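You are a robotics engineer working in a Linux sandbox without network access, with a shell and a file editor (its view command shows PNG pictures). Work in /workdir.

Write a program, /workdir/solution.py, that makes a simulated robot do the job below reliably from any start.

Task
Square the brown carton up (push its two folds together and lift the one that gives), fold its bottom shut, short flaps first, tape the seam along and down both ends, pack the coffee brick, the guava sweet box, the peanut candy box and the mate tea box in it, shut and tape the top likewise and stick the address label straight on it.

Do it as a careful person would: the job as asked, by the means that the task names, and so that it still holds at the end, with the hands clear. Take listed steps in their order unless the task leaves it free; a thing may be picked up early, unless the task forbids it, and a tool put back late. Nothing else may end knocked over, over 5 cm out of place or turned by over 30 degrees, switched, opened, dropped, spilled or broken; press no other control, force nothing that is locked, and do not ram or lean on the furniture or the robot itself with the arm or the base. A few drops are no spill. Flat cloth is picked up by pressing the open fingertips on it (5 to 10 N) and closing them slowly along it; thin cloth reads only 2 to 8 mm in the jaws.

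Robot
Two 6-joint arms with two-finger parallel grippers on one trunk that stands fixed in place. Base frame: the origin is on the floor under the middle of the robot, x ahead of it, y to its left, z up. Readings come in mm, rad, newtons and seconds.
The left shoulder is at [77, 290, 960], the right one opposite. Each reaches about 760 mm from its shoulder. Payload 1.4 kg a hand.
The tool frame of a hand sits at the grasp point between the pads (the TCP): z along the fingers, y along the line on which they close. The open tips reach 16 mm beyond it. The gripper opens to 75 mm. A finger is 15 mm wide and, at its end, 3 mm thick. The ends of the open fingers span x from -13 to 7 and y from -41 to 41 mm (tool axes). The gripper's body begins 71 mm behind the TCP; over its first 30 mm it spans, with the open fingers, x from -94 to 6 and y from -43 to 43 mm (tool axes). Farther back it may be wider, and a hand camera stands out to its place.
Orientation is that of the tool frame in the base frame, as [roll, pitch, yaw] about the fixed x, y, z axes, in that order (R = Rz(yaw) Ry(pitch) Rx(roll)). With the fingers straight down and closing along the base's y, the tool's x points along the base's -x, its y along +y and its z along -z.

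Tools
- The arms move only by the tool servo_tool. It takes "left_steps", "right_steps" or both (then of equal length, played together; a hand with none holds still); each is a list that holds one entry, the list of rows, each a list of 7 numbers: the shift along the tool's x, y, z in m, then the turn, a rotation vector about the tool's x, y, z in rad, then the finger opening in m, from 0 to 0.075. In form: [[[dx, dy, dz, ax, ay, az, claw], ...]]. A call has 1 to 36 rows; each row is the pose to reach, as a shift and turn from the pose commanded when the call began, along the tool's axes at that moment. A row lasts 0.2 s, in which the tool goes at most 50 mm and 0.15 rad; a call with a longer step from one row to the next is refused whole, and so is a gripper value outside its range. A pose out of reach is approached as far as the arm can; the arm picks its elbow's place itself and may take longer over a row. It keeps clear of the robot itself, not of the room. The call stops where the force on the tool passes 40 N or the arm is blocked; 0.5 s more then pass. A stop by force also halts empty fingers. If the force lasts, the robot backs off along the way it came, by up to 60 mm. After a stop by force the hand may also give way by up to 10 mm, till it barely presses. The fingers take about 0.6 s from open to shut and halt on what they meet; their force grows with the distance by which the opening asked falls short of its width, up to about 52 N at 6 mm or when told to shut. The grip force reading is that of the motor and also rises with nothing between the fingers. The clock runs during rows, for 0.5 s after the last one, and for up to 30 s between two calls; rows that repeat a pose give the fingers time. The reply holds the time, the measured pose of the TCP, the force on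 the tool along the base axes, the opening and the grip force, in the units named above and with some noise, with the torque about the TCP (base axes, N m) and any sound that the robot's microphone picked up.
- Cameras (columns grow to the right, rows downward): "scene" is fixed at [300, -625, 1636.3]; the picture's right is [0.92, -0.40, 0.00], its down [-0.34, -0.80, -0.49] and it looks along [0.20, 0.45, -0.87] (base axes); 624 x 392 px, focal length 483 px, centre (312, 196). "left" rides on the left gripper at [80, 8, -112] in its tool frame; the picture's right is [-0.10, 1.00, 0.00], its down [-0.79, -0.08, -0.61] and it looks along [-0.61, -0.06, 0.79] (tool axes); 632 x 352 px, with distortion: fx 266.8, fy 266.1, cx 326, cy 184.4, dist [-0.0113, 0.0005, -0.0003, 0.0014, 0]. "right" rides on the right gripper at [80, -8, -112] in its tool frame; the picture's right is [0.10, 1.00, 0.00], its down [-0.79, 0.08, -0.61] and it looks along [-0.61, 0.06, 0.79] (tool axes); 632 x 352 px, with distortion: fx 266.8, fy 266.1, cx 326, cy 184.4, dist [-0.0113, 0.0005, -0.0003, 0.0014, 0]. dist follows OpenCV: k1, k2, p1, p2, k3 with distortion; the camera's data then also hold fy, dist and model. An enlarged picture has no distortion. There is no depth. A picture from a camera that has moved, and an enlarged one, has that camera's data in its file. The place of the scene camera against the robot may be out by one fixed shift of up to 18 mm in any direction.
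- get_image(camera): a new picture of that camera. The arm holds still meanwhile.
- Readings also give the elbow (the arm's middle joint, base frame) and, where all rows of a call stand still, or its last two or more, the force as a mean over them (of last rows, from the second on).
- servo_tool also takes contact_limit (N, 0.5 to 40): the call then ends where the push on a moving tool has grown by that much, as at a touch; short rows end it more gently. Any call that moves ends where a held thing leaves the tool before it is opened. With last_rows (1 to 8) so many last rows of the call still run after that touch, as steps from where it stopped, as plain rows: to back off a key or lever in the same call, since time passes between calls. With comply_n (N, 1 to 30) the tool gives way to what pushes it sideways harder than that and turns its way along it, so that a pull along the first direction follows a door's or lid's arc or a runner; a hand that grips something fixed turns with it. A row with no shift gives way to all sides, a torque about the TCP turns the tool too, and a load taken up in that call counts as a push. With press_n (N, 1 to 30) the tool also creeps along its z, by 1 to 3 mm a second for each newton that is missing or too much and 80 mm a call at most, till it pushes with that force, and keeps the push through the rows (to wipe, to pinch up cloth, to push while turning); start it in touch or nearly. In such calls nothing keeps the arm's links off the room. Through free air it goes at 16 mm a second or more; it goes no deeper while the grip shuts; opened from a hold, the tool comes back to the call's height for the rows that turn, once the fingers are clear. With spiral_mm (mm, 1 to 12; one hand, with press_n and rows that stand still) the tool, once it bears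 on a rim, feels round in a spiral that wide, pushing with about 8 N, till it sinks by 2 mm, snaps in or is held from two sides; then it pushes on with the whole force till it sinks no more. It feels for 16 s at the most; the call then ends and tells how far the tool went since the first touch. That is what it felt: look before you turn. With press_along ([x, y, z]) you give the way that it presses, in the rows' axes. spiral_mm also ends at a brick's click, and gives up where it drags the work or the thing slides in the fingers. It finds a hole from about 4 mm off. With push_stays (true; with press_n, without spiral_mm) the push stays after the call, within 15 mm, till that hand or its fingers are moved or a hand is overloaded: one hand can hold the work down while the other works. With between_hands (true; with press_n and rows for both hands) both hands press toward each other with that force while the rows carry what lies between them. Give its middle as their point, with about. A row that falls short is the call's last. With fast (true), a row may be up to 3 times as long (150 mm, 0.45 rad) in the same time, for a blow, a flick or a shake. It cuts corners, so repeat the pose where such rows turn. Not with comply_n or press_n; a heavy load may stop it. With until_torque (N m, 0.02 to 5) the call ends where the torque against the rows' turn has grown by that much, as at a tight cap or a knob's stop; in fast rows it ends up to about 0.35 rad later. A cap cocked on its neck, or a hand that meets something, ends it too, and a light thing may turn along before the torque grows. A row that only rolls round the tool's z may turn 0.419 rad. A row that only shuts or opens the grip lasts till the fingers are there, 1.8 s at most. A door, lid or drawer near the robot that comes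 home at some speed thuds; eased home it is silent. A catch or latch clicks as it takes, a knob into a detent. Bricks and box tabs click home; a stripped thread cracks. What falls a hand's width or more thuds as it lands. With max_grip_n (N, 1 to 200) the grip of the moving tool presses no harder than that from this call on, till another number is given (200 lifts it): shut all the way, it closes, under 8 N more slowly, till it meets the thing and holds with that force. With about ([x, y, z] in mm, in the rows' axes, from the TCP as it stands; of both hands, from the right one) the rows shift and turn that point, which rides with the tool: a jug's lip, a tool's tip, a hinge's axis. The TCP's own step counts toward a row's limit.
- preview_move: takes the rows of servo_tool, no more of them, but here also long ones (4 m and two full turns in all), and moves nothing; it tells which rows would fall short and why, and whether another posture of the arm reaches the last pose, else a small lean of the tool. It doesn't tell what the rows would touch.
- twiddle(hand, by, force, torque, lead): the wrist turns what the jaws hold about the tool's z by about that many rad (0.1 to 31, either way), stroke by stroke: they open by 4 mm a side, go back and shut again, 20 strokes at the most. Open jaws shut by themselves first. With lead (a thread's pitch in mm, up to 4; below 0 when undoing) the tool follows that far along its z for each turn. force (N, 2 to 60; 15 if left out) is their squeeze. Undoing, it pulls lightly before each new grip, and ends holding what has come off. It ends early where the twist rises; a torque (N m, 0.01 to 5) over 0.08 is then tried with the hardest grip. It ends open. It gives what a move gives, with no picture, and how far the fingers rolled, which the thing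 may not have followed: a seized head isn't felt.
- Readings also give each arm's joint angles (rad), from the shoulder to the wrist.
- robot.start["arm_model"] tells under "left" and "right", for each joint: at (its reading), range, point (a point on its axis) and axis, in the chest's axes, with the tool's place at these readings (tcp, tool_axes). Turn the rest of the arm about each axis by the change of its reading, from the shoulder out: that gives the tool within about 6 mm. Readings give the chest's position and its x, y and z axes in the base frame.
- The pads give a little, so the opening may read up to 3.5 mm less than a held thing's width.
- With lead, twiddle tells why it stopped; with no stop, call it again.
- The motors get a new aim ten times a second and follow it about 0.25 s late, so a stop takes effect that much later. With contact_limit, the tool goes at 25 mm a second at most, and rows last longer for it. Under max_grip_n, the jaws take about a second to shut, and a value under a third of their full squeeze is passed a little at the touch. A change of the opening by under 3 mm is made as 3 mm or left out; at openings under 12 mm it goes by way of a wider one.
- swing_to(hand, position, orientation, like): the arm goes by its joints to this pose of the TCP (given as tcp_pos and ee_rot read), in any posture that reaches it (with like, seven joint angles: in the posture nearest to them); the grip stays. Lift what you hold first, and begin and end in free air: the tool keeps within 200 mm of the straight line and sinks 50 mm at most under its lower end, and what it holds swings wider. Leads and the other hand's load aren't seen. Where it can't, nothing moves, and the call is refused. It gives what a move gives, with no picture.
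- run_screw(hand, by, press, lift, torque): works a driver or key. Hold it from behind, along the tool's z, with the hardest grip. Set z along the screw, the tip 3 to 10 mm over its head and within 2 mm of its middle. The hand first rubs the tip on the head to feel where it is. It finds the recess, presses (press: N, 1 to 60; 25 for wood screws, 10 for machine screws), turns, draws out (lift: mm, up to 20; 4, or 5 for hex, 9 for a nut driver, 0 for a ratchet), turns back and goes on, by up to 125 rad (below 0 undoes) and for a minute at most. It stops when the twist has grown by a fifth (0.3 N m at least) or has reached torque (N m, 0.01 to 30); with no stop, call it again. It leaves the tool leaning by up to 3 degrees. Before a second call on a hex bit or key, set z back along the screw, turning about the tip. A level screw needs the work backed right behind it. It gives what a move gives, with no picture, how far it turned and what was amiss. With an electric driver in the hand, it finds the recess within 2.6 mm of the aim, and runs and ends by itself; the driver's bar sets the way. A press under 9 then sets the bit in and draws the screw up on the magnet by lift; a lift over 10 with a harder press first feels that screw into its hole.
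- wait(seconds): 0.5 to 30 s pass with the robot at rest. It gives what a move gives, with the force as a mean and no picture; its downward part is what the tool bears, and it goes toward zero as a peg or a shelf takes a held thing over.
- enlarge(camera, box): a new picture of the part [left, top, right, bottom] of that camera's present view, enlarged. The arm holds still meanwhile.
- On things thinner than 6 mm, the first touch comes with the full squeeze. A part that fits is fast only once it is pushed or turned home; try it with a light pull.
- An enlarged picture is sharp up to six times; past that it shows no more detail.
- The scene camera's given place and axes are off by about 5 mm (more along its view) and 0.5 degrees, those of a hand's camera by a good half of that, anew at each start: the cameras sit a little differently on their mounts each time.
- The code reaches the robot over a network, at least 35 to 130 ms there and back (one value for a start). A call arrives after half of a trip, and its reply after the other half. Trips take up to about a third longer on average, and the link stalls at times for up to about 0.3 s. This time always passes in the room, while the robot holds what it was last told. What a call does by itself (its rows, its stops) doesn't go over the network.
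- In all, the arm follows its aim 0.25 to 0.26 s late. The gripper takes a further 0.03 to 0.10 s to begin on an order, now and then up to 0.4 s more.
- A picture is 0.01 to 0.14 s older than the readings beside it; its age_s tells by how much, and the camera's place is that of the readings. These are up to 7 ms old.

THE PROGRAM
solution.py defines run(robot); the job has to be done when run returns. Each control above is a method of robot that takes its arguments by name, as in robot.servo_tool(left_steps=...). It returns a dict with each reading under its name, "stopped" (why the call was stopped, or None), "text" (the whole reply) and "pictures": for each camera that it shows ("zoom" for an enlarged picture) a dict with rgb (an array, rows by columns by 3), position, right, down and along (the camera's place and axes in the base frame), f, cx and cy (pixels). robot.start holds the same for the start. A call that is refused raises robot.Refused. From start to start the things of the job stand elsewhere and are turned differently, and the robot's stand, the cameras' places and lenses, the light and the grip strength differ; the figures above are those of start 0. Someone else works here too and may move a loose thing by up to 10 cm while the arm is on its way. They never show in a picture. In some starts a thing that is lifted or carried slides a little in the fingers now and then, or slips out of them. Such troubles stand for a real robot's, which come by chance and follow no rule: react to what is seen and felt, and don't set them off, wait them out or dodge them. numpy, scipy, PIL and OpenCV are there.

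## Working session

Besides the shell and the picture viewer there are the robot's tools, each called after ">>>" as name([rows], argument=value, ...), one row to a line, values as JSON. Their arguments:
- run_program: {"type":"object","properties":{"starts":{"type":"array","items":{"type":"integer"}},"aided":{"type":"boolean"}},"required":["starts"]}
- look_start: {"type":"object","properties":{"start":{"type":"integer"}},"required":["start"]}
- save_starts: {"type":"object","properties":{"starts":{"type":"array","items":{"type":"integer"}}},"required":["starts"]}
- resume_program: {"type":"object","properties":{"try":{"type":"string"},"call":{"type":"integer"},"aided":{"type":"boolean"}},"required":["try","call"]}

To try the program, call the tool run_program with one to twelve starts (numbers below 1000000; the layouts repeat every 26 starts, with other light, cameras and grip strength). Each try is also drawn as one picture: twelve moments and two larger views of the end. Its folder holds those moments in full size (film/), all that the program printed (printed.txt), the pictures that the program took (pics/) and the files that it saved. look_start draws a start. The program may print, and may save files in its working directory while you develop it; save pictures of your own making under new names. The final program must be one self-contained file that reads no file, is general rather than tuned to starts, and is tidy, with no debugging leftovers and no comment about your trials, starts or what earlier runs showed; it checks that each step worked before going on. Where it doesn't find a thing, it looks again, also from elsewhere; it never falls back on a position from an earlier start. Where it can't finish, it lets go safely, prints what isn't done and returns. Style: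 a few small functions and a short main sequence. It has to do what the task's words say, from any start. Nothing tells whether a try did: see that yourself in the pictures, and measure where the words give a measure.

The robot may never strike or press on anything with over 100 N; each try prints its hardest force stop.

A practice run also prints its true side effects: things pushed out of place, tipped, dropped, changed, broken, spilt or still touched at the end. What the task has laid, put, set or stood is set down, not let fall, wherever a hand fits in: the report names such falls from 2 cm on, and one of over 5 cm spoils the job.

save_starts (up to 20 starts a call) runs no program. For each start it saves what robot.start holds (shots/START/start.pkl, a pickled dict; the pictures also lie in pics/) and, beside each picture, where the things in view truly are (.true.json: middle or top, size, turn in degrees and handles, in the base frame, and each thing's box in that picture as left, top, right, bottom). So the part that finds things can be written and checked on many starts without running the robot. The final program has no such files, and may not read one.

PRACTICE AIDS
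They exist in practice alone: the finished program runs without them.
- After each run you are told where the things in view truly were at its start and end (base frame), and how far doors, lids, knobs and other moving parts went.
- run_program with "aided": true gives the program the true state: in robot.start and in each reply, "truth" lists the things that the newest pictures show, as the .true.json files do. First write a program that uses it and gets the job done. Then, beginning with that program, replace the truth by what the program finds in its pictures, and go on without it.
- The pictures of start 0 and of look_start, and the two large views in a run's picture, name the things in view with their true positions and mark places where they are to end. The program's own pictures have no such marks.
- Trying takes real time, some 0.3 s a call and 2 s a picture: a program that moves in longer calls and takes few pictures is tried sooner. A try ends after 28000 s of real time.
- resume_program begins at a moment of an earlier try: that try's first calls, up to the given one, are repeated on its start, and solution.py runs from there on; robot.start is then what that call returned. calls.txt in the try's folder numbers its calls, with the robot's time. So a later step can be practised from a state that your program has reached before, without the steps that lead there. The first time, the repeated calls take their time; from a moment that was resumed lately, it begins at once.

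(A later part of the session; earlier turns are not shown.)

```bash
cd /workdir && ls && ls src dev tools && wc -l src/*.py dev/*.py
```

```text
cal
ck
dev
pics
runs
shots
solution.py
src
start0
tools
view
dev:
__pycache__
exp_square.py
flap.py
h.py
job.py
kin.py
pack.py
plan.py
rig.py
shim.py
tape.py
turn.py

src:
a_geometry.py
b_arm.py
c_view.py
d_rig.py
e_calibrate.py

tools:
__pycache__
ba.py
build.py
calchk.py
caltest.py
camerr.py
dry.py
fitk.py
grid.py
items.py
jm.py
last.sh
lay.py
mont.py
rect.py
s_flip.py
s_flip2.py
s_flip3.py
s_flip4.py
s_flip5.py
s_pack.py
s_pinch.py
s_survey.py
s_tape.py
s_tape2.py
s_tape3.py
s_turn.py
s_up.py
   97 src/a_geometry.py
   67 src/b_arm.py
   31 src/c_view.py
  144 src/d_rig.py
  140 src/e_calibrate.py
   27 dev/exp_square.py
   32 dev/flap.py
  112 dev/h.py
  487 dev/job.py
  163 dev/kin.py
   34 dev/pack.py
   96 dev/plan.py
   95 dev/rig.py
   64 dev/shim.py
   57 dev/tape.py
   38 dev/turn.py
 1684 total
```

```bash
cd /workdir && cat src/a_geometry.py src/b_arm.py src/c_view.py src/d_rig.py
```

```text
import cv2
import numpy as np
from scipy.linalg import block_diag
from scipy.sparse import coo_matrix
from scipy.sparse.csgraph import connected_components
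from scipy.spatial.transform import Rotation

# ---------------------------------------------------------------- geometry (mm, degrees; joints in rad)

X, Y, Z = np.eye(3)
DOWN = np.diag([-1.0, 1, -1])
TIP = np.array([0.0, 0, 16])
TABLE = 740.0


class Trouble(Exception):
    """A step that could not be done."""


def vec(*values):
    return np.array(values, float)


def norm(v):
    return np.linalg.norm(v, axis=-1)


def unit(v):
    return np.asarray(v, float) / np.maximum(norm(v), 1e-12)[..., None]


def spun(vector):
    return cv2.Rodrigues(np.array(vector, float))[0]


def rot(axis, degrees):
    return spun(unit(axis) * np.radians(degrees))


def rotvec(turn):
    return Rotation.from_matrix(turn[:3, :3]).as_rotvec()


def pose(place=(0, 0, 0), turn=None):
    frame = np.eye(4)
    frame[:3, 3] = place
    if turn is not None:
        frame[:3, :3] = turn[:3, :3]
    return frame


def flat(x, y, z, yaw):
    return pose((x, y, z), rot(Z, yaw))


def inv(frame):
    return pose(-frame[:3, :3].T @ frame[:3, 3], frame[:3, :3].T)


def at(frame, points):
    return np.asarray(points, float) @ frame[:3, :3].T + frame[:3, 3]


def heading(v):
    return np.degrees(np.arctan2(v[1], v[0]))


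def wrap(degrees, period=360):
    return (degrees + period / 2) % period - period / 2


def axes(z, x):
    """The turn whose z axis is z and whose x axis lies nearest to x."""
    y = unit(np.cross(z, x))
    return np.column_stack([np.cross(y, unit(z)), y, unit(z)])


def blend(a, b, share):
    return pose(a[:3, 3] + share * (b[:3, 3] - a[:3, 3]), a[:3, :3] @ spun(share * rotvec(inv(a) @ b)))


def apart(a, b):
    """The distance and the angle between two frames."""
    return norm(a[:3, 3] - b[:3, 3]), np.degrees(norm(rotvec(inv(a) @ b)))


def corners(xs, ys, zs):
    return np.array([(x, y, z) for x in xs for y in ys for z in zs], float)


def aim(toward, tilt=0.0, roll=0.0):
    """Fingers down, then tilted so that they point toward a heading, and rolled about themselves."""
    return rot(Z, toward) @ rot(Y, -tilt) @ DOWN @ rot(Z, roll)


def tip_at(place, turn, tip=TIP):
    return pose(np.asarray(place, float) - turn[:3, :3] @ tip, turn)
# ---------------------------------------------------------------- the arms

SIDE = {"left": 1.0, "right": -1.0}
LOWEST = vec(-2.57, -1.52, 0.36, -1.52, 0.05, -2.04)
HIGHEST = vec(3.0, 2.04, 3.04, 1.52, 3.09, 2.04)
WRIST = vec(-44, 0, -166.3)
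STIFFNESS = vec(330, 300, 300, 15.5, 14, 9.5)  # N m per rad
FRICTION = np.radians([0.05, 0.25, 0.25, 0.9, 0.9, 0.9])  # how far each joint stays behind its aim


def shoulder(hand):
    return vec(60, 300 * SIDE[hand], 960)


def links(hand, joints):
    """The frames of the six joints and of the tool."""
    s, q = SIDE[hand], np.degrees(joints)
    frames = [pose(shoulder(hand), rot(Z, -s * q[0]))]
    for place, turn in (((20, 0, 0), rot(Y, q[1])), ((0, 0, 264), rot(Y, q[2] - 90)),
                        ((245, 0, 60), rot(Y, q[3] - 90)), ((0, 0, -74), rot(X, s * (q[4] - 90))),
                        ((0, 0, 0), rot(Z, s * q[5])), (WRIST, DOWN)):
        frames.append(frames[-1] @ pose(place, turn))
    return frames


def fk(hand, joints):
    return links(hand, joints)[-1]


def ik(hand, tool):
    """The joint angles for a tool pose, elbow up; a pose that is too far gives a stretched arm."""
    s, wrist = SIDE[hand], at(tool, WRIST) - shoulder(hand)
    turn = rot(Z, -heading(wrist)) @ tool[:3, :3] @ DOWN
    pitch = np.arctan2(turn[0, 2], turn[2, 2])
    out, up = norm(wrist[:2]) - 20 + 74 * np.sin(pitch), wrist[2] + 74 * np.cos(pitch)
    upper, fore = 264, np.hypot(245, 60)
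    bend = np.arccos(np.clip((out ** 2 + up ** 2 - upper ** 2 - fore ** 2) / (2 * upper * fore), -1, 1))
    lift = np.arctan2(out, up) - np.arctan2(fore * np.sin(bend), upper + fore * np.cos(bend))
    elbow = bend + np.arctan2(60, 245)
    return vec(-s * np.radians(heading(wrist)), lift, elbow, pitch - lift - elbow + np.pi,
               np.pi / 2 - s * np.arcsin(np.clip(turn[1, 2], -1, 1)), s * np.arctan2(turn[1, 0], turn[1, 1]))


def jacobian(hand, joints, point):
    """How far a point that rides with the tool shifts with each joint."""
    s, frames = SIDE[hand], links(hand, joints)
    return np.column_stack([np.cross(frame[:3, :3] @ axis, point - frame[:3, 3])
                            for frame, axis in zip(frames, (-s * Z, Y, Y, Y, s * X, s * Z))])


def loaded(hand, tool, force, point=TIP):
    """The pose to ask for so that the soft arm, with its tool held at a pose, pushes with this force."""
    joints = ik(hand, tool)
    return fk(hand, joints + jacobian(hand, joints, at(tool, point)).T @ force / 1000 / STIFFNESS)


def arm_parts(hand, tool, jaw):
    """The arm as a list of convex parts, each given by its corners."""
    frames, s = links(hand, ik(hand, tool)), SIDE[hand]
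    parts = [at(tool, np.vstack([corners((back, 6), (k * jaw / 2, k * (jaw / 2 + thick)), (z,))
                                 for z, back, thick in ((16, -5, 3.5), (-58, -72, 21))])) for k in (-1, 1)]
    return parts + [at(tool, corners((-94, 6), (-46, 46), (-101, -58))),
                    at(tool, corners((-80, -8), (-36, 36), (-200, -101))),
                    at(tool, corners((6, 92), (8 * s - 14, 8 * s + 14), (-128, -102))),
                    at(frames[3], corners((-38, 90), (-36, 36), (-104, 35))),
                    at(frames[2], corners((-40, 260), (-36, 36), (15, 92))),
                    at(frames[1], corners((-55, 55), (-55, 55), (-40, 310)))]
# ---------------------------------------------------------------- pictures

class View:
    """A picture without distortion, with its camera's pose and a mask of what the robot doesn't hide."""

    def __init__(self, picture, camera):
        self.camera = camera
        self.lens = np.array([[picture["f"], 0, picture["cx"] - 0.5],
                              [0, picture.get("fy", picture["f"]), picture["cy"] - 0.5], [0, 0, 1]])
        self.rgb = np.ascontiguousarray(picture["rgb"])
        self.free = np.ones(self.rgb.shape[:2], np.uint8)
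        if "dist" in picture:
            self.rgb, self.free = (cv2.undistort(image, self.lens, np.array(picture["dist"], float))
                                   for image in (self.rgb, self.free))
        self.frame = pose(picture["position"], axes(picture["along"], picture["right"]))

    def pixels(self, points):
        seen = at(inv(self.frame), points) @ self.lens.T
        return seen[..., :2] / np.maximum(seen[..., 2:], 1e-3)

    def rays(self, pixels):
        """The directions of pixels, in the camera's axes."""
        return unit(np.insert(np.reshape(pixels, (-1, 2)), 2, 1.0, axis=1) @ np.linalg.inv(self.lens).T)

    def hide(self, parts):
        for part in parts:
            points = np.concatenate([part + share * (part[:, None] - part) for share in (0, 0.2, 0.5)]).reshape(-1, 3)
            points = points[at(inv(self.frame), points)[:, 2] > 35]
            if len(points):
                cv2.fillConvexPoly(self.free, cv2.convexHull(self.pixels(points).astype(np.int32)), 0)
        self.free = cv2.erode(self.free, np.ones((7, 7), np.uint8))
# ---------------------------------------------------------------- moving

class Rig:
    """Moves the arms and takes pictures. Its poses are true ones: the joints' errors are taken out."""

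    def __init__(self, robot):
        self.robot, self.now, self.heard = robot, robot.start, []
        self.zero, self.lead, self.trim = ({hand: np.zeros(6) for hand in SIDE} for _ in range(3))
        self.mount = {camera: np.eye(4) for camera in (*SIDE, "scene")}
        self.jaw = {hand: self.width(hand) for hand in SIDE}
        self.sent, self.aimed, self.goal = {}, {}, {}
        for hand in SIDE:
            self.forget(hand)
        self.bracket = {hand: inv(self.read(hand)) @ View(robot.start["pictures"][hand], hand).frame for hand in SIDE}

    def call(self, name, **args):
        reply = getattr(self.robot, name)(**args)
        if "time_s" in reply:
            self.now = reply
            self.heard += reply.get("heard", "").replace(",", " ").split()
        return reply

    def motors(self, hand):
        turn = Rotation.from_euler("xyz", self.now[hand + "_ee_rot"]).as_matrix()
        return ik(hand, pose(self.now[hand + "_tcp_pos"], turn))

    def read(self, hand):
        return fk(hand, self.motors(hand) + self.zero[hand])

    def force(self, hand):
        return np.array(self.now.get(hand + "_mean force", self.now[hand + "_wrist_force"]), float)

    def width(self, hand):
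        return self.now[hand + "_grip_width"]

    def forget(self, hand):
        """Takes the arm's present place for its aim, as the robot does after a stop."""
        self.aimed[hand], self.goal[hand] = self.motors(hand), self.read(hand)
        self.sent[hand] = fk(hand, self.aimed[hand])
        self.lead[hand], self.trim[hand] = np.zeros(6), np.zeros(6)

    def anchor(self, hand):
        """Sends an absolute pose once, so that the rows, which are relative, start from a known one."""
        tool = self.sent[hand]
        try:
            self.call("swing_to", hand=hand, position=list(tool[:3, 3]),
                      orientation=list(Rotation.from_matrix(tool[:3, :3]).as_euler("xyz")))
        except self.robot.Refused:
            self.forget(hand)

    def room(self, hand, tool):
        """How many degrees the joint nearest to its end has left at this pose."""
        joints = ik(hand, tool) - self.zero[hand]
        return np.degrees(min((joints - LOWEST).min(), (HIGHEST - joints).min()))

    def leant(self, hand, tool, room=8.0):
        """The pose, leant away from the shoulder about its fingertips as little as it takes to reach it."""
        tip = at(tool, TIP)
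        tools = [tip_at(tip, rot(np.cross(tip - shoulder(hand), Z), lean) @ tool[:3, :3]) for lean in range(0, 70, 2)]
        return max(tools, key=lambda other: min(self.room(hand, other), room))

    def drive(self, hand, tool):
        """The pose to send for a true one; each joint is led by its friction in the way that it goes."""
        joints = np.clip(ik(hand, tool) - self.zero[hand] + self.trim[hand], LOWEST, HIGHEST)
        self.lead[hand] = np.clip(self.lead[hand] + 3 * (joints - self.aimed[hand]), -FRICTION, FRICTION)
        self.aimed[hand] = joints
        return fk(hand, np.clip(joints + self.lead[hand], LOWEST, HIGHEST))

    def play(self, ways, jaws=None, hold=0, **options):
        """Sends a row for each pose in the hands' ways. Tells whether all of them were done."""
        jaws = {hand: (jaws or {}).get(hand, self.jaw[hand]) for hand in ways}
        rows = [{hand: self.sent[hand] for hand in ways}]
        for tools in zip(*ways.values()):
            last, row = rows[-1], {hand: self.drive(hand, tool) for hand, tool in zip(ways, tools)}
            count = int(max(max(apart(last[hand], row[hand]) / vec(48, 8.3)) for hand in ways)) + 1
            rows += [{hand: blend(last[hand], row[hand], (i + 1) / count) for hand in ways} for i in range(count)]
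        rows += rows[-1:] * hold
        self.jaw.update(jaws)
        for first in range(1, len(rows), 36):
            part, steps = rows[first:first + 36], {}
            for hand in ways:
                shifts = [inv(self.sent[hand]) @ row[hand] for row in part]
                steps[hand + "_steps"] = [[[*(t[:3, 3] / 1000), *rotvec(t), jaws[hand] / 1000] for t in shifts]]
            reply = self.call("servo_tool", **steps, **options)
            self.sent.update(part[-1])
            if reply["stopped"] or "out of reach" in reply["text"]:
                for hand in ways:
                    self.forget(hand)
                return False
        self.goal.update({hand: way[-1] for hand, way in ways.items()})
        return True

    def move(self, ways, speed=150.0, spin=40.0, **options):
        """Straight moves through each hand's waypoints, both hands in step."""
        ways = {hand: [self.goal[hand], *np.reshape(way, (-1, 4, 4))] for hand, way in ways.items()}
        rows = {hand: [] for hand in ways}
        for k in range(1, min(len(way) for way in ways.values())):
            seconds = max(max(apart(way[k - 1], way[k]) / vec(speed, spin)) for way in ways.values())
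            count = int(seconds / 0.2 + 0.9) or 1
            for hand, way in ways.items():
                rows[hand] += [blend(way[k - 1], way[k], (i + 1) / count) for i in range(count)]
        return self.play(rows, **options)

    def go(self, hand, way, jaw=None, **options):
        return self.move({hand: way}, jaws=None if jaw is None else {hand: jaw}, **options)

    def shift(self, hand, by, **options):
        return self.go(hand, pose(by) @ self.goal[hand], **options)

    def grip(self, hand, jaw, **options):
        """Shuts or opens the fingers; gives the opening that they come to."""
        self.go(hand, self.goal[hand], jaw, hold=1, **options)
        return self.width(hand)

    def swing(self, hand, tool, jaw=None, **options):
        """Goes through free air by the straight way of the joints."""
        self.trim[hand] = np.zeros(6)
        start, end = ik(hand, self.goal[hand]), ik(hand, tool)
        way = [fk(hand, joints) for joints in np.linspace(start, end, 21)]
        count = int(20 * max(max(apart(a, b) / vec(44, 7.5)) for a, b in zip(way, way[1:]))) + 2
        way = [fk(hand, joints) for joints in np.linspace(start, end, count)[1:]]
        return self.play({hand: way}, None if jaw is None else {hand: jaw}, **options)

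    def settle(self, hand, point=TIP, within=2.0):
        """In free air, takes out what a point of the tool is still off its goal."""
        for _ in range(2):
            if norm(at(self.read(hand), point) - at(self.goal[hand], point)) > within:
                self.trim[hand] += 0.8 * (ik(hand, self.goal[hand]) - ik(hand, self.read(hand)))
                self.play({hand: [self.goal[hand]]}, hold=1)

    def photo(self, camera, box=None):
        reply = self.call("enlarge", camera=camera, box=box) if box else self.call("get_image", camera=camera)
        view = View(next(iter(reply["pictures"].values())), camera)
        view.told = view.frame
        if camera in SIDE:
            view.joints = ik(camera, view.told @ inv(self.bracket[camera]))
        view.frame = self.camera_pose(view)
        view.hide([part for hand in SIDE for part in arm_parts(hand, self.read(hand), self.width(hand))])
        return view

    def camera_pose(self, view):
        if view.camera not in SIDE:
            return view.told @ self.mount["scene"]
        return fk(view.camera, view.joints + self.zero[view.camera]) @ self.bracket[view.camera] @ self.mount[view.camera]
```

```bash
cd /workdir && cat src/e_calibrate.py dev/shim.py tools/caltest.py tools/dry.py solution.py
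```

```text
# ---------------------------------------------------------------- calibration

# Where the left hand takes its pictures (x, y, z, heading, tilt, roll); the right one mirrors it.
SURVEY = [(310, 380, 930, -10, 0, 0), (310, 380, 900, -25, 60, 0), (470, 380, 900, -25, 60, 45),
          (310, 380, 1110, 0, 40, 90), (390, 180, 900, 25, 60, 45), (390, 80, 900, -25, 60, 45),
          (310, 80, 1110, 0, 40, 90), (350, 60, 960, 0, 5, 0), (310, -20, 1110, 0, 40, -45),
          (470, -120, 1110, -25, 60, -90), (390, -20, 1040, -25, 20, -90), (310, 280, 970, -75, 60, -90),
          (390, 380, 970, -75, 20, -90), (310, 280, 900, -75, 60, 0)]
ARM_SPREAD = vec(1.2, 1, 1, 3.5, 2, 5, 3, 3, 5, 0.3, 0.3, 0.3)  # joint zeros; the camera's shift and turn
SCENE_SPREAD = vec(10, 10, 12, 0.6, 0.6, 0.6)
VIEW_SPREAD = vec(0.8, 0.8, 0.8, 0.2, 0.2, 0.2)


def parked(hand):
    return tip_at((200, 490 * SIDE[hand], 930), aim(50 * SIDE[hand]))


def survey(rig):
    """Pictures of the table from many postures of both hands, and from the scene camera."""
    for hand in SIDE:
        rig.anchor(hand)
        rig.swing(hand, parked(hand))
    views = [rig.photo("scene")]
    height, width = views[0].free.shape
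    views += [rig.photo("scene", [x, y, x + width // 2, y + height // 2])
              for x in (0, width // 2) for y in (0, height // 2)]
    for hand, s in SIDE.items():
        for x, y, z, toward, tilt, roll in SURVEY:
            rig.swing(hand, pose((x, s * y, z), aim(s * toward, tilt, s * roll)), hold=3)
            views.append(rig.photo(hand))
        rig.swing(hand, parked(hand))
    return views


def features(view):
    sift = cv2.SIFT_create(1500, contrastThreshold=0.02, enable_precise_upscale=True)
    spots, looks = sift.detectAndCompute(cv2.cvtColor(view.rgb, cv2.COLOR_RGB2GRAY), view.free)
    if looks is None:
        return np.zeros((0, 3)), np.zeros((0, 128), np.float32)
    return view.rays([spot.pt for spot in spots]), np.sqrt(looks / looks.sum(1, keepdims=True))


def matches(first, second, frames, slack):
    """Pairs of features that look alike, and whose rays miss each other by less than slack (rad)."""
    (rays, looks), (other_rays, other_looks) = first, second
    base = frames[1][:3, 3] - frames[0][:3, 3]
    if min(len(rays), len(other_rays)) < 12 or norm(base) < 20 or frames[0][:3, 2] @ frames[1][:3, 2] < 0.2:
        return np.zeros((2, 0), int)
    miss = np.abs(unit(np.cross(base, rays @ frames[0][:3, :3].T)) @ frames[1][:3, :3] @ other_rays.T)
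    alike = np.where(miss < 5 * slack, looks @ other_looks.T, 0)
    mine, theirs = np.arange(len(rays)), alike.argmax(1)
    next_best, best = 2 - 2 * np.partition(alike, -2, axis=1)[:, -2:].T
    good = (best < np.minimum(0.64 * next_best, 0.3)) & (alike.argmax(0)[theirs] == mine) & (miss[mine, theirs] < slack)
    pairs = np.array([mine[good], theirs[good]])
    if slack < 0.05:
        return pairs
    if pairs.shape[1] >= 12:
        a, b = rays[pairs[0]], other_rays[pairs[1]]
        agree = cv2.findEssentialMat(a[:, :2] / a[:, 2:], b[:, :2] / b[:, 2:], np.eye(3), cv2.USAC_MAGSAC, 0.999, 0.004)[1]
        if agree is not None and agree.sum() >= 12:
            return pairs[:, agree.ravel() > 0]
    return pairs[:, :0]


def sightings(found, frames, slack):
    """For each sighting of a point that three pictures or more show: the picture, the point and the ray."""
    counts = [len(rays) for rays, _ in found]
    first = np.cumsum([0] + counts)
    pairs = np.hstack([matches(found[a], found[b], frames[[a, b]], slack) + first[[a, b], None]
                       for a in range(len(found)) for b in range(a)])
    point = connected_components(coo_matrix((np.ones(pairs.shape[1]), pairs), (first[-1], first[-1])), False)[1]
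    picture = np.repeat(np.arange(len(found)), counts)
    pictures = np.bincount(np.unique([point, picture], axis=1)[0])
    good = ((pictures >= 3) & (pictures >= 0.9 * np.bincount(point)))[point]
    return picture[good], np.unique(point[good], return_inverse=True)[1], np.vstack([rays for rays, _ in found])[good]


def summed(index, values, count):
    total = np.zeros((count, *values.shape[1:]))
    np.add.at(total, index, values)
    return total


def bundle(frames, seen, scale):
    """The normal equations for small shifts and turns of all cameras, with the points eliminated."""
    picture, point, rays = seen
    count, points = len(frames), point.max() + 1
    eyes, rays = frames[picture, :3, 3], np.einsum("nij,nj->ni", frames[picture, :3, :3], rays)
    across = np.eye(3) - rays[:, :, None] * rays[:, None]
    trust, far = np.ones(len(rays)), np.full(len(rays), 500.0)
    for _ in range(5):
        pull = (across + 1e-7 * np.eye(3)) * (trust / far ** 2)[:, None, None]
        places = np.linalg.solve(summed(point, pull, points), summed(point, pull @ (eyes + far[:, None] * rays)[..., None], points))
        way = places[point, :, 0] - eyes
        far, error = np.maximum(norm(way), 50), unit(way) - rays
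        trust = 1 / (1 + (norm(error) / scale) ** 2) / 0.002 ** 2
    way = unit(way)
    by_point = (np.eye(3) - way[:, :, None] * way[:, None]) / far[:, None, None]
    by_camera = np.concatenate([-by_point, np.radians(np.cross(np.eye(3), way[:, None]))], axis=2)
    on_point, on_camera = (part.transpose(0, 2, 1) * trust[:, None, None] for part in (by_point, by_camera))
    cover = np.linalg.inv(summed(point, on_point @ by_point, points) + 1e-9 * np.eye(3))
    mixed = summed(point * count + picture, on_camera @ by_point, points * count).reshape(points, 6 * count, 3)
    taken = (mixed @ cover).transpose(1, 0, 2).reshape(6 * count, -1)
    matrix = block_diag(*summed(picture, on_camera @ by_camera, count)) - taken @ mixed.transpose(0, 2, 1).reshape(-1, 6 * count)
    gradient = summed(picture, on_camera @ error[..., None], count).ravel()
    gradient -= taken @ summed(point, on_point @ error[..., None], points).ravel()
    return matrix, gradient, np.bincount(picture, norm(error) < 0.004, count)


def calibrate(rig, views):
    """Finds the joints' zero errors and the cameras' true places from what the pictures have in common."""
    def frames_for(values):
        for hand, part in zip(SIDE, values[:24].reshape(2, 12)):
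            rig.zero[hand], rig.mount[hand] = np.radians(part[:6]), pose(part[6:9], spun(np.radians(part[9:])))
        rig.mount["scene"] = pose(values[24:27], spun(np.radians(values[27:30])))
        frames = np.array([rig.camera_pose(view) for view in views])
        frames[:, :3, 3] += values[30:].reshape(-1, 6)[:, :3]
        frames[:, :3, :3] = Rotation.from_rotvec(values[30:].reshape(-1, 6)[:, 3:], degrees=True).as_matrix() @ frames[:, :3, :3]
        return frames

    spread = np.concatenate([ARM_SPREAD, ARM_SPREAD, SCENE_SPREAD,
                             *(VIEW_SPREAD * (1 if view.camera in SIDE else 0.01) for view in views)])
    values, found = np.zeros(len(spread)), [features(view) for view in views]
    for slack, scales in ((0.2, (0.1, 0.05, 0.03, 0.02, 0.01, 0.005, 0.003)), (0.006, (0.005, 0.003, 0.002, 0.002, 0.002))):
        frames = frames_for(values)
        seen = sightings(found, frames, slack)
        if len(seen[0]) < 200:
            raise Trouble("the pictures have too little in common to calibrate the arms")
        nudged = [frames_for(values + 0.1 * step) for step in np.eye(len(values))[:30]]
        slopes = [np.concatenate([(*(b - a)[:3, 3], *np.degrees(rotvec(b @ inv(a)))) for a, b in zip(frames, other)])
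                  for other in nudged]
        slopes = np.hstack([np.transpose(slopes) / 0.1, np.eye(6 * len(views))])
        for scale in scales:
            matrix, gradient, agreeing = bundle(frames_for(values), seen, scale)
            values -= np.linalg.solve(slopes.T @ matrix @ slopes + np.diag(spread ** -2), slopes.T @ gradient + values / spread ** 2)
    for view, frame in zip(views, frames_for(values)):
        view.frame = frame
    for hand in SIDE:
        rig.goal[hand] = fk(hand, rig.aimed[hand] + rig.zero[hand])
    return values, agreeing
"""Development harness round job.Rig: log, truth, checkpoints, saved views, clearance check in dry runs."""
import os,pickle,re,time,traceback
import job
from job import *
from PIL import Image
import plan, kin
np.set_printoptions(precision=1,suppress=True,linewidth=190)
DRY=[]; CK='/workdir/ck'
def log(*a):
    with open('log.txt','a') as f: print(*a,file=f)
def I(v): return '('+','.join('%d'%round(x) for x in np.ravel(v))+')'
class Dev(job.Rig):
    def __init__(s,robot,ck=None):
        s.n=0; s.k=0; s.truth={}; s.mem={}; s.boxes={}
        if ck:
            s.__dict__.update(pickle.load(open(ck if '/' in ck else f'{CK}/{ck}.pkl','rb'))); s.robot=robot
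        else: super().__init__(robot)
        s.take(robot.start)
    def take(s,r):
        for t in r.get('truth',[]) or []: s.truth[t['name'].replace('brown carton ','')]=dict(t,n=s.n)
    def call(s,name,**a):
        r=super().call(name,**a); s.n+=1; s.take(r)
        for line in r['text'].split('\n'):
            if name not in('get_image','enlarge') and line and not re.match(r"(stops so far|heard: (rip|snap)|time_s|left_|right_|chest|(left|right) joints allow)",line): log('  #',s.n,line[:200])
        return r
    def play(s,ways,jaws=None,hold=0,**o):
        for h,w in ways.items():
            m=[s.room(h,T) for T in w]
            if min(m)<(s.mem.get('room',5) if DRY else 0):
                q=ik(h,w[int(np.argmin(m))])-s.zero[h]; log('!! reach',s.n+1,s.where(),h,'%.0f'%min(m),'joint',1+np.minimum(q-LOWEST,HIGHEST-q).argmin(),'row',int(np.argmin(m)),'/',len(m))
        if DRY: s.near(ways,jaws or {})
        return super().play(ways,jaws,hold,**o)
    def where(s): return '>'.join(f'{f.name}:{f.lineno}' for f in [f for f in traceback.extract_stack() if f.name not in ('play','move','go','shift','grip','swing','settle','where','near','<module>','run','runner','<lambda>')][-2:])
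    def near(s,ways,jaws):
        n=len(next(iter(ways.values()))); W={h:ways.get(h,[s.goal[h]]*n) for h in SIDE}; J={h:jaws.get(h,s.jaw[h]) for h in SIDE}; out=[]
        if np.linalg.norm(W['left'][-1][:3,3]-W['right'][-1][:3,3])<500 or n>8:
            d=min(plan.hands_gap(a,J['left'],b,J['right']) for a,b in list(zip(W['left'],W['right']))[::-2])
            if d<12: out.append(f'hands {d:.0f}')
        for h in ways:
            P=np.vstack([at(T,plan.dense(h,J[h])) for T in W[h]]+[plan.motor(h,T) for T in W[h]])
            L=s.mem.get('load',{}).get(h)
            if L is not None: P=np.vstack([P]+[at(T,L) for T in W[h]])
            if P[:,2].min()<TABLE+3: out.append(f'{h} table {P[:,2].min()-TABLE:.0f}')
            out+=[f'{h} {k} {kin.box_gap(*b,P):.0f}' for k,b in s.boxes.items() if kin.box_gap(*b,P)<4]
        if out: log('!! near',s.n+1,s.where(),*out)
    def photo(s,camera,box=None):
        v=super().photo(camera,box); s.k+=1
        if not DRY:
            v.truth={k:t for k,t in s.truth.items()}; v.n=s.n; v.tag=s.mem.get('tag',''); v.hands={h:(s.read(h),s.width(h),s.goal[h]) for h in SIDE}
            pickle.dump(v,open(f'w{s.k:03d}.pkl','wb'))
        return v
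    def save(s,name):
        if DRY: return
        pickle.dump({k:v for k,v in s.__dict__.items() if k!='robot'},open(f'ck_{name}.pkl','wb')); log(f'CHECKPOINT {name} call {s.n}')
    def st(s,tag='',hands=SIDE):
        t=f'[{s.n} t={s.now["time_s"]:.0f}] {tag}'
        for h in hands:
            r=s.read(h); c=s.goal[h]; t+=f' |{h[0]} {I(at(r,TIP))} e{I(at(r,TIP)-at(c,TIP))} F{I(s.force(h))} w{s.width(h):.0f}'
        log(t)
def runner(robot,f,ck=None):
    g=Dev(robot,ck); t=time.time()
    try: f(g)
    except Exception: log(traceback.format_exc()[-900:])
    log('real %.0f s, sim %.0f s, %d calls'%(time.time()-t,g.now['time_s'],g.n))
import sys; sys.path.insert(0,'/workdir/tools')
from calchk import *
import functools,hashlib
def cached(f,key):
    p=f'/workdir/cal/{key}.pkl'
    if not os.path.exists(p): pickle.dump(f(),open(p,'wb'))
    return pickle.load(open(p,'rb'))
def truth_error(g,V):
    """rigid shift (mm) that lays true outlines of label and goods on the image edges"""
    from scipy.optimize import minimize
    from scipy.ndimage import map_coordinates
    out=[]
    for names in (['address label'],GOODS):
        S=[]
        for v in V:
            L=cv2.GaussianBlur(np.log(v.rgb.astype(np.float32)+20),(0,0),1.0); G=np.sqrt((cv2.Sobel(L,-1,1,0)**2+cv2.Sobel(L,-1,0,1)**2).sum(2)); G=np.tanh(G/3)
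            P=np.vstack([o+k*(np.roll(o,1,0)-o) for o in [outline(g.truth[n]) for n in names] for k in np.linspace(.1,.9,9)])
            u=v.pixels(P); ok=map_coordinates(cv2.erode(v.free,np.ones((15,15))),u.T[::-1],order=0)>0
            if ok.sum()>8: S.append((v,G,P[ok]))
        f=lambda d:-sum(map_coordinates(G,v.pixels(P+d).T[::-1],order=1).sum() for v,G,P in S)
        C=corners(*[np.arange(-8,9,4)]*3); d=min(C,key=f); out.append(minimize(f,d,method='Nelder-Mead',options=dict(xatol=.1,fatol=.01,initial_simplex=d+np.vstack([[0,0,0],2*np.eye(3)]))).x)
    return out
if __name__=='__main__':
  for run in sys.argv[1:]:
    g,V=load(run); V=V[:33]; F=cached(lambda:[features(v) for v in V],'F'+run); it=iter(F); job.features=lambda v:next(it)
    t=time.time(); x,n=calibrate(g,V); print(run,x[:12],x[12:24],x[24:30],n.sum(),'%.0fs'%(time.time()-t),'slack rms',np.sqrt((x[60:].reshape(-1,6)**2).mean(0)*100).round()/10); print('   error',truth_error(g,V),flush=True)
"""Dry run of solution.py on a robot that does just what it is told."""
import sys,os,pickle,json,importlib.util,numpy as np
sys.path.insert(0,'/workdir/dev')
from kin import *
class Refused(Exception): pass
class Mock:
    Refused=Refused
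    def __init__(s,n,ck=None):
        s.start=pickle.load(open(f'/workdir/shots/{n%26}/start.pkl','rb'))
        T={}
        for c in ('scene','left','right'):
            for t in json.load(open(f'/workdir/shots/{n%26}/pics/000_{c}.true.json'))['things']: T[t['name']]=t
        s.start['truth']=list(T.values()); s.t=0
        s.cmd={h:pose(s.start[h+'_tcp_pos'],Rotation.from_euler('xyz',s.start[h+'_ee_rot']).as_matrix()) for h in SIDE}
        s.w={h:75 for h in SIDE}
        if ck:
            d=pickle.load(open(ck,'rb')); s.cmd=dict(d['sent']); s.w=dict(d['jaw']); s.start.pop('truth'); s.start=dict(s.reply(),pictures=s.start['pictures'])
    def reply(s):
        r=dict(stopped=None,text='',time_s=s.t,pictures={})
        for h in SIDE:
            q=ik(h,s.cmd[h]); q=np.zeros(6) if q is None else q
            r.update({h+'_tcp_pos':s.cmd[h][:3,3],h+'_ee_rot':Rotation.from_matrix(s.cmd[h][:3,:3]).as_euler('xyz'),h+'_wrist_force':[0,0,0],h+'_moment':[0,0,0],h+'_grip_width':s.w[h],h+'_grip_force':0,h+'_joint angles':np.insert(q,2,0)})
        return r
    def servo_tool(s,**a):
        for h in SIDE:
            if h+'_steps' in a:
                rows=np.array(a[h+'_steps'][0]); assert len(rows)<=36
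                P=[np.eye(4)]+[pose(r[:3]*1000,from_rotvec(r[3:6])) for r in rows]
                for p,q in zip(P,P[1:]):
                    d=inv(p)@q; assert np.linalg.norm(d[:3,3])<=50 and np.linalg.norm(rotvec(d[:3,:3]))<=.15,'step'
                assert 0<=rows[:,6].min() and rows[:,6].max()<=.075
                s.cmd[h]=s.cmd[h]@P[-1]; s.w[h]=rows[-1][6]*1000
        s.t+=len(rows)*.2+.6
        return s.reply()
    def swing_to(s,hand,position,orientation,like=None):
        s.cmd[hand]=pose(position,Rotation.from_euler('xyz',orientation).as_matrix()); s.t+=2
        if margin(hand,s.cmd[hand])<0.5: print('!! swing margin',hand,position)
        return s.reply()
    def wait(s,seconds): s.t+=seconds; return s.reply()
    def get_image(s,camera): return dict(stopped=None,text='',pictures={camera:s.start['pictures'][camera]})
    def enlarge(s,camera,box): return dict(stopped=None,text='',pictures={'zoom':s.start['pictures'][camera]})
if __name__=='__main__':
    os.makedirs('/tmp/dry',exist_ok=True); os.chdir('/tmp/dry'); open('log.txt','w').close()
    import shim; shim.DRY.append(1)
    sp=importlib.util.spec_from_file_location('sol','/workdir/solution.py'); m=importlib.util.module_from_spec(sp); sp.loader.exec_module(m)
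    r=Mock(int(sys.argv[1]),sys.argv[2] if len(sys.argv)>2 else None); m.run(r)
    L=open('log.txt').read().split('\n'); tb=[i for i,l in enumerate(L) if 'Traceback' in l]
    print('\n'.join([l[:200] for l in L if l.startswith(('!!','>>'))]+(L[tb[0]:] if tb else []))); print('dry ok, sim time %.0f'%r.t)
import sys; sys.path.insert(0,'/workdir/dev')
from shim import *
def main(g):
    g.boxes=dict(things=(pose((500,0,780)),vec(250,700,60)),card=(pose((800,-100,900)),vec(130,400,200)),stand=(pose((0,0,800)),vec(135,500,110)))
    V=survey(g)
    if DRY: return
    t=time.time(); x,n=calibrate(g,V); log(x[:12],x[12:24],x[24:30],n,time.time()-t); g.save('cal')
    for h in SIDE:
        for w in ((380,100,900,0,10,90),(430,200,870,-30,50,0),(400,300,880,0,0,-90)):
            g.swing(h,pose((w[0],SIDE[h]*w[1],w[2]),aim(SIDE[h]*w[3],w[4],SIDE[h]*w[5]))); g.st('swing',[h]); g.settle(h); g.st('settled',[h]); g.photo(h)
        g.swing(h,parked(h))
def run(robot): runner(robot,main)
```

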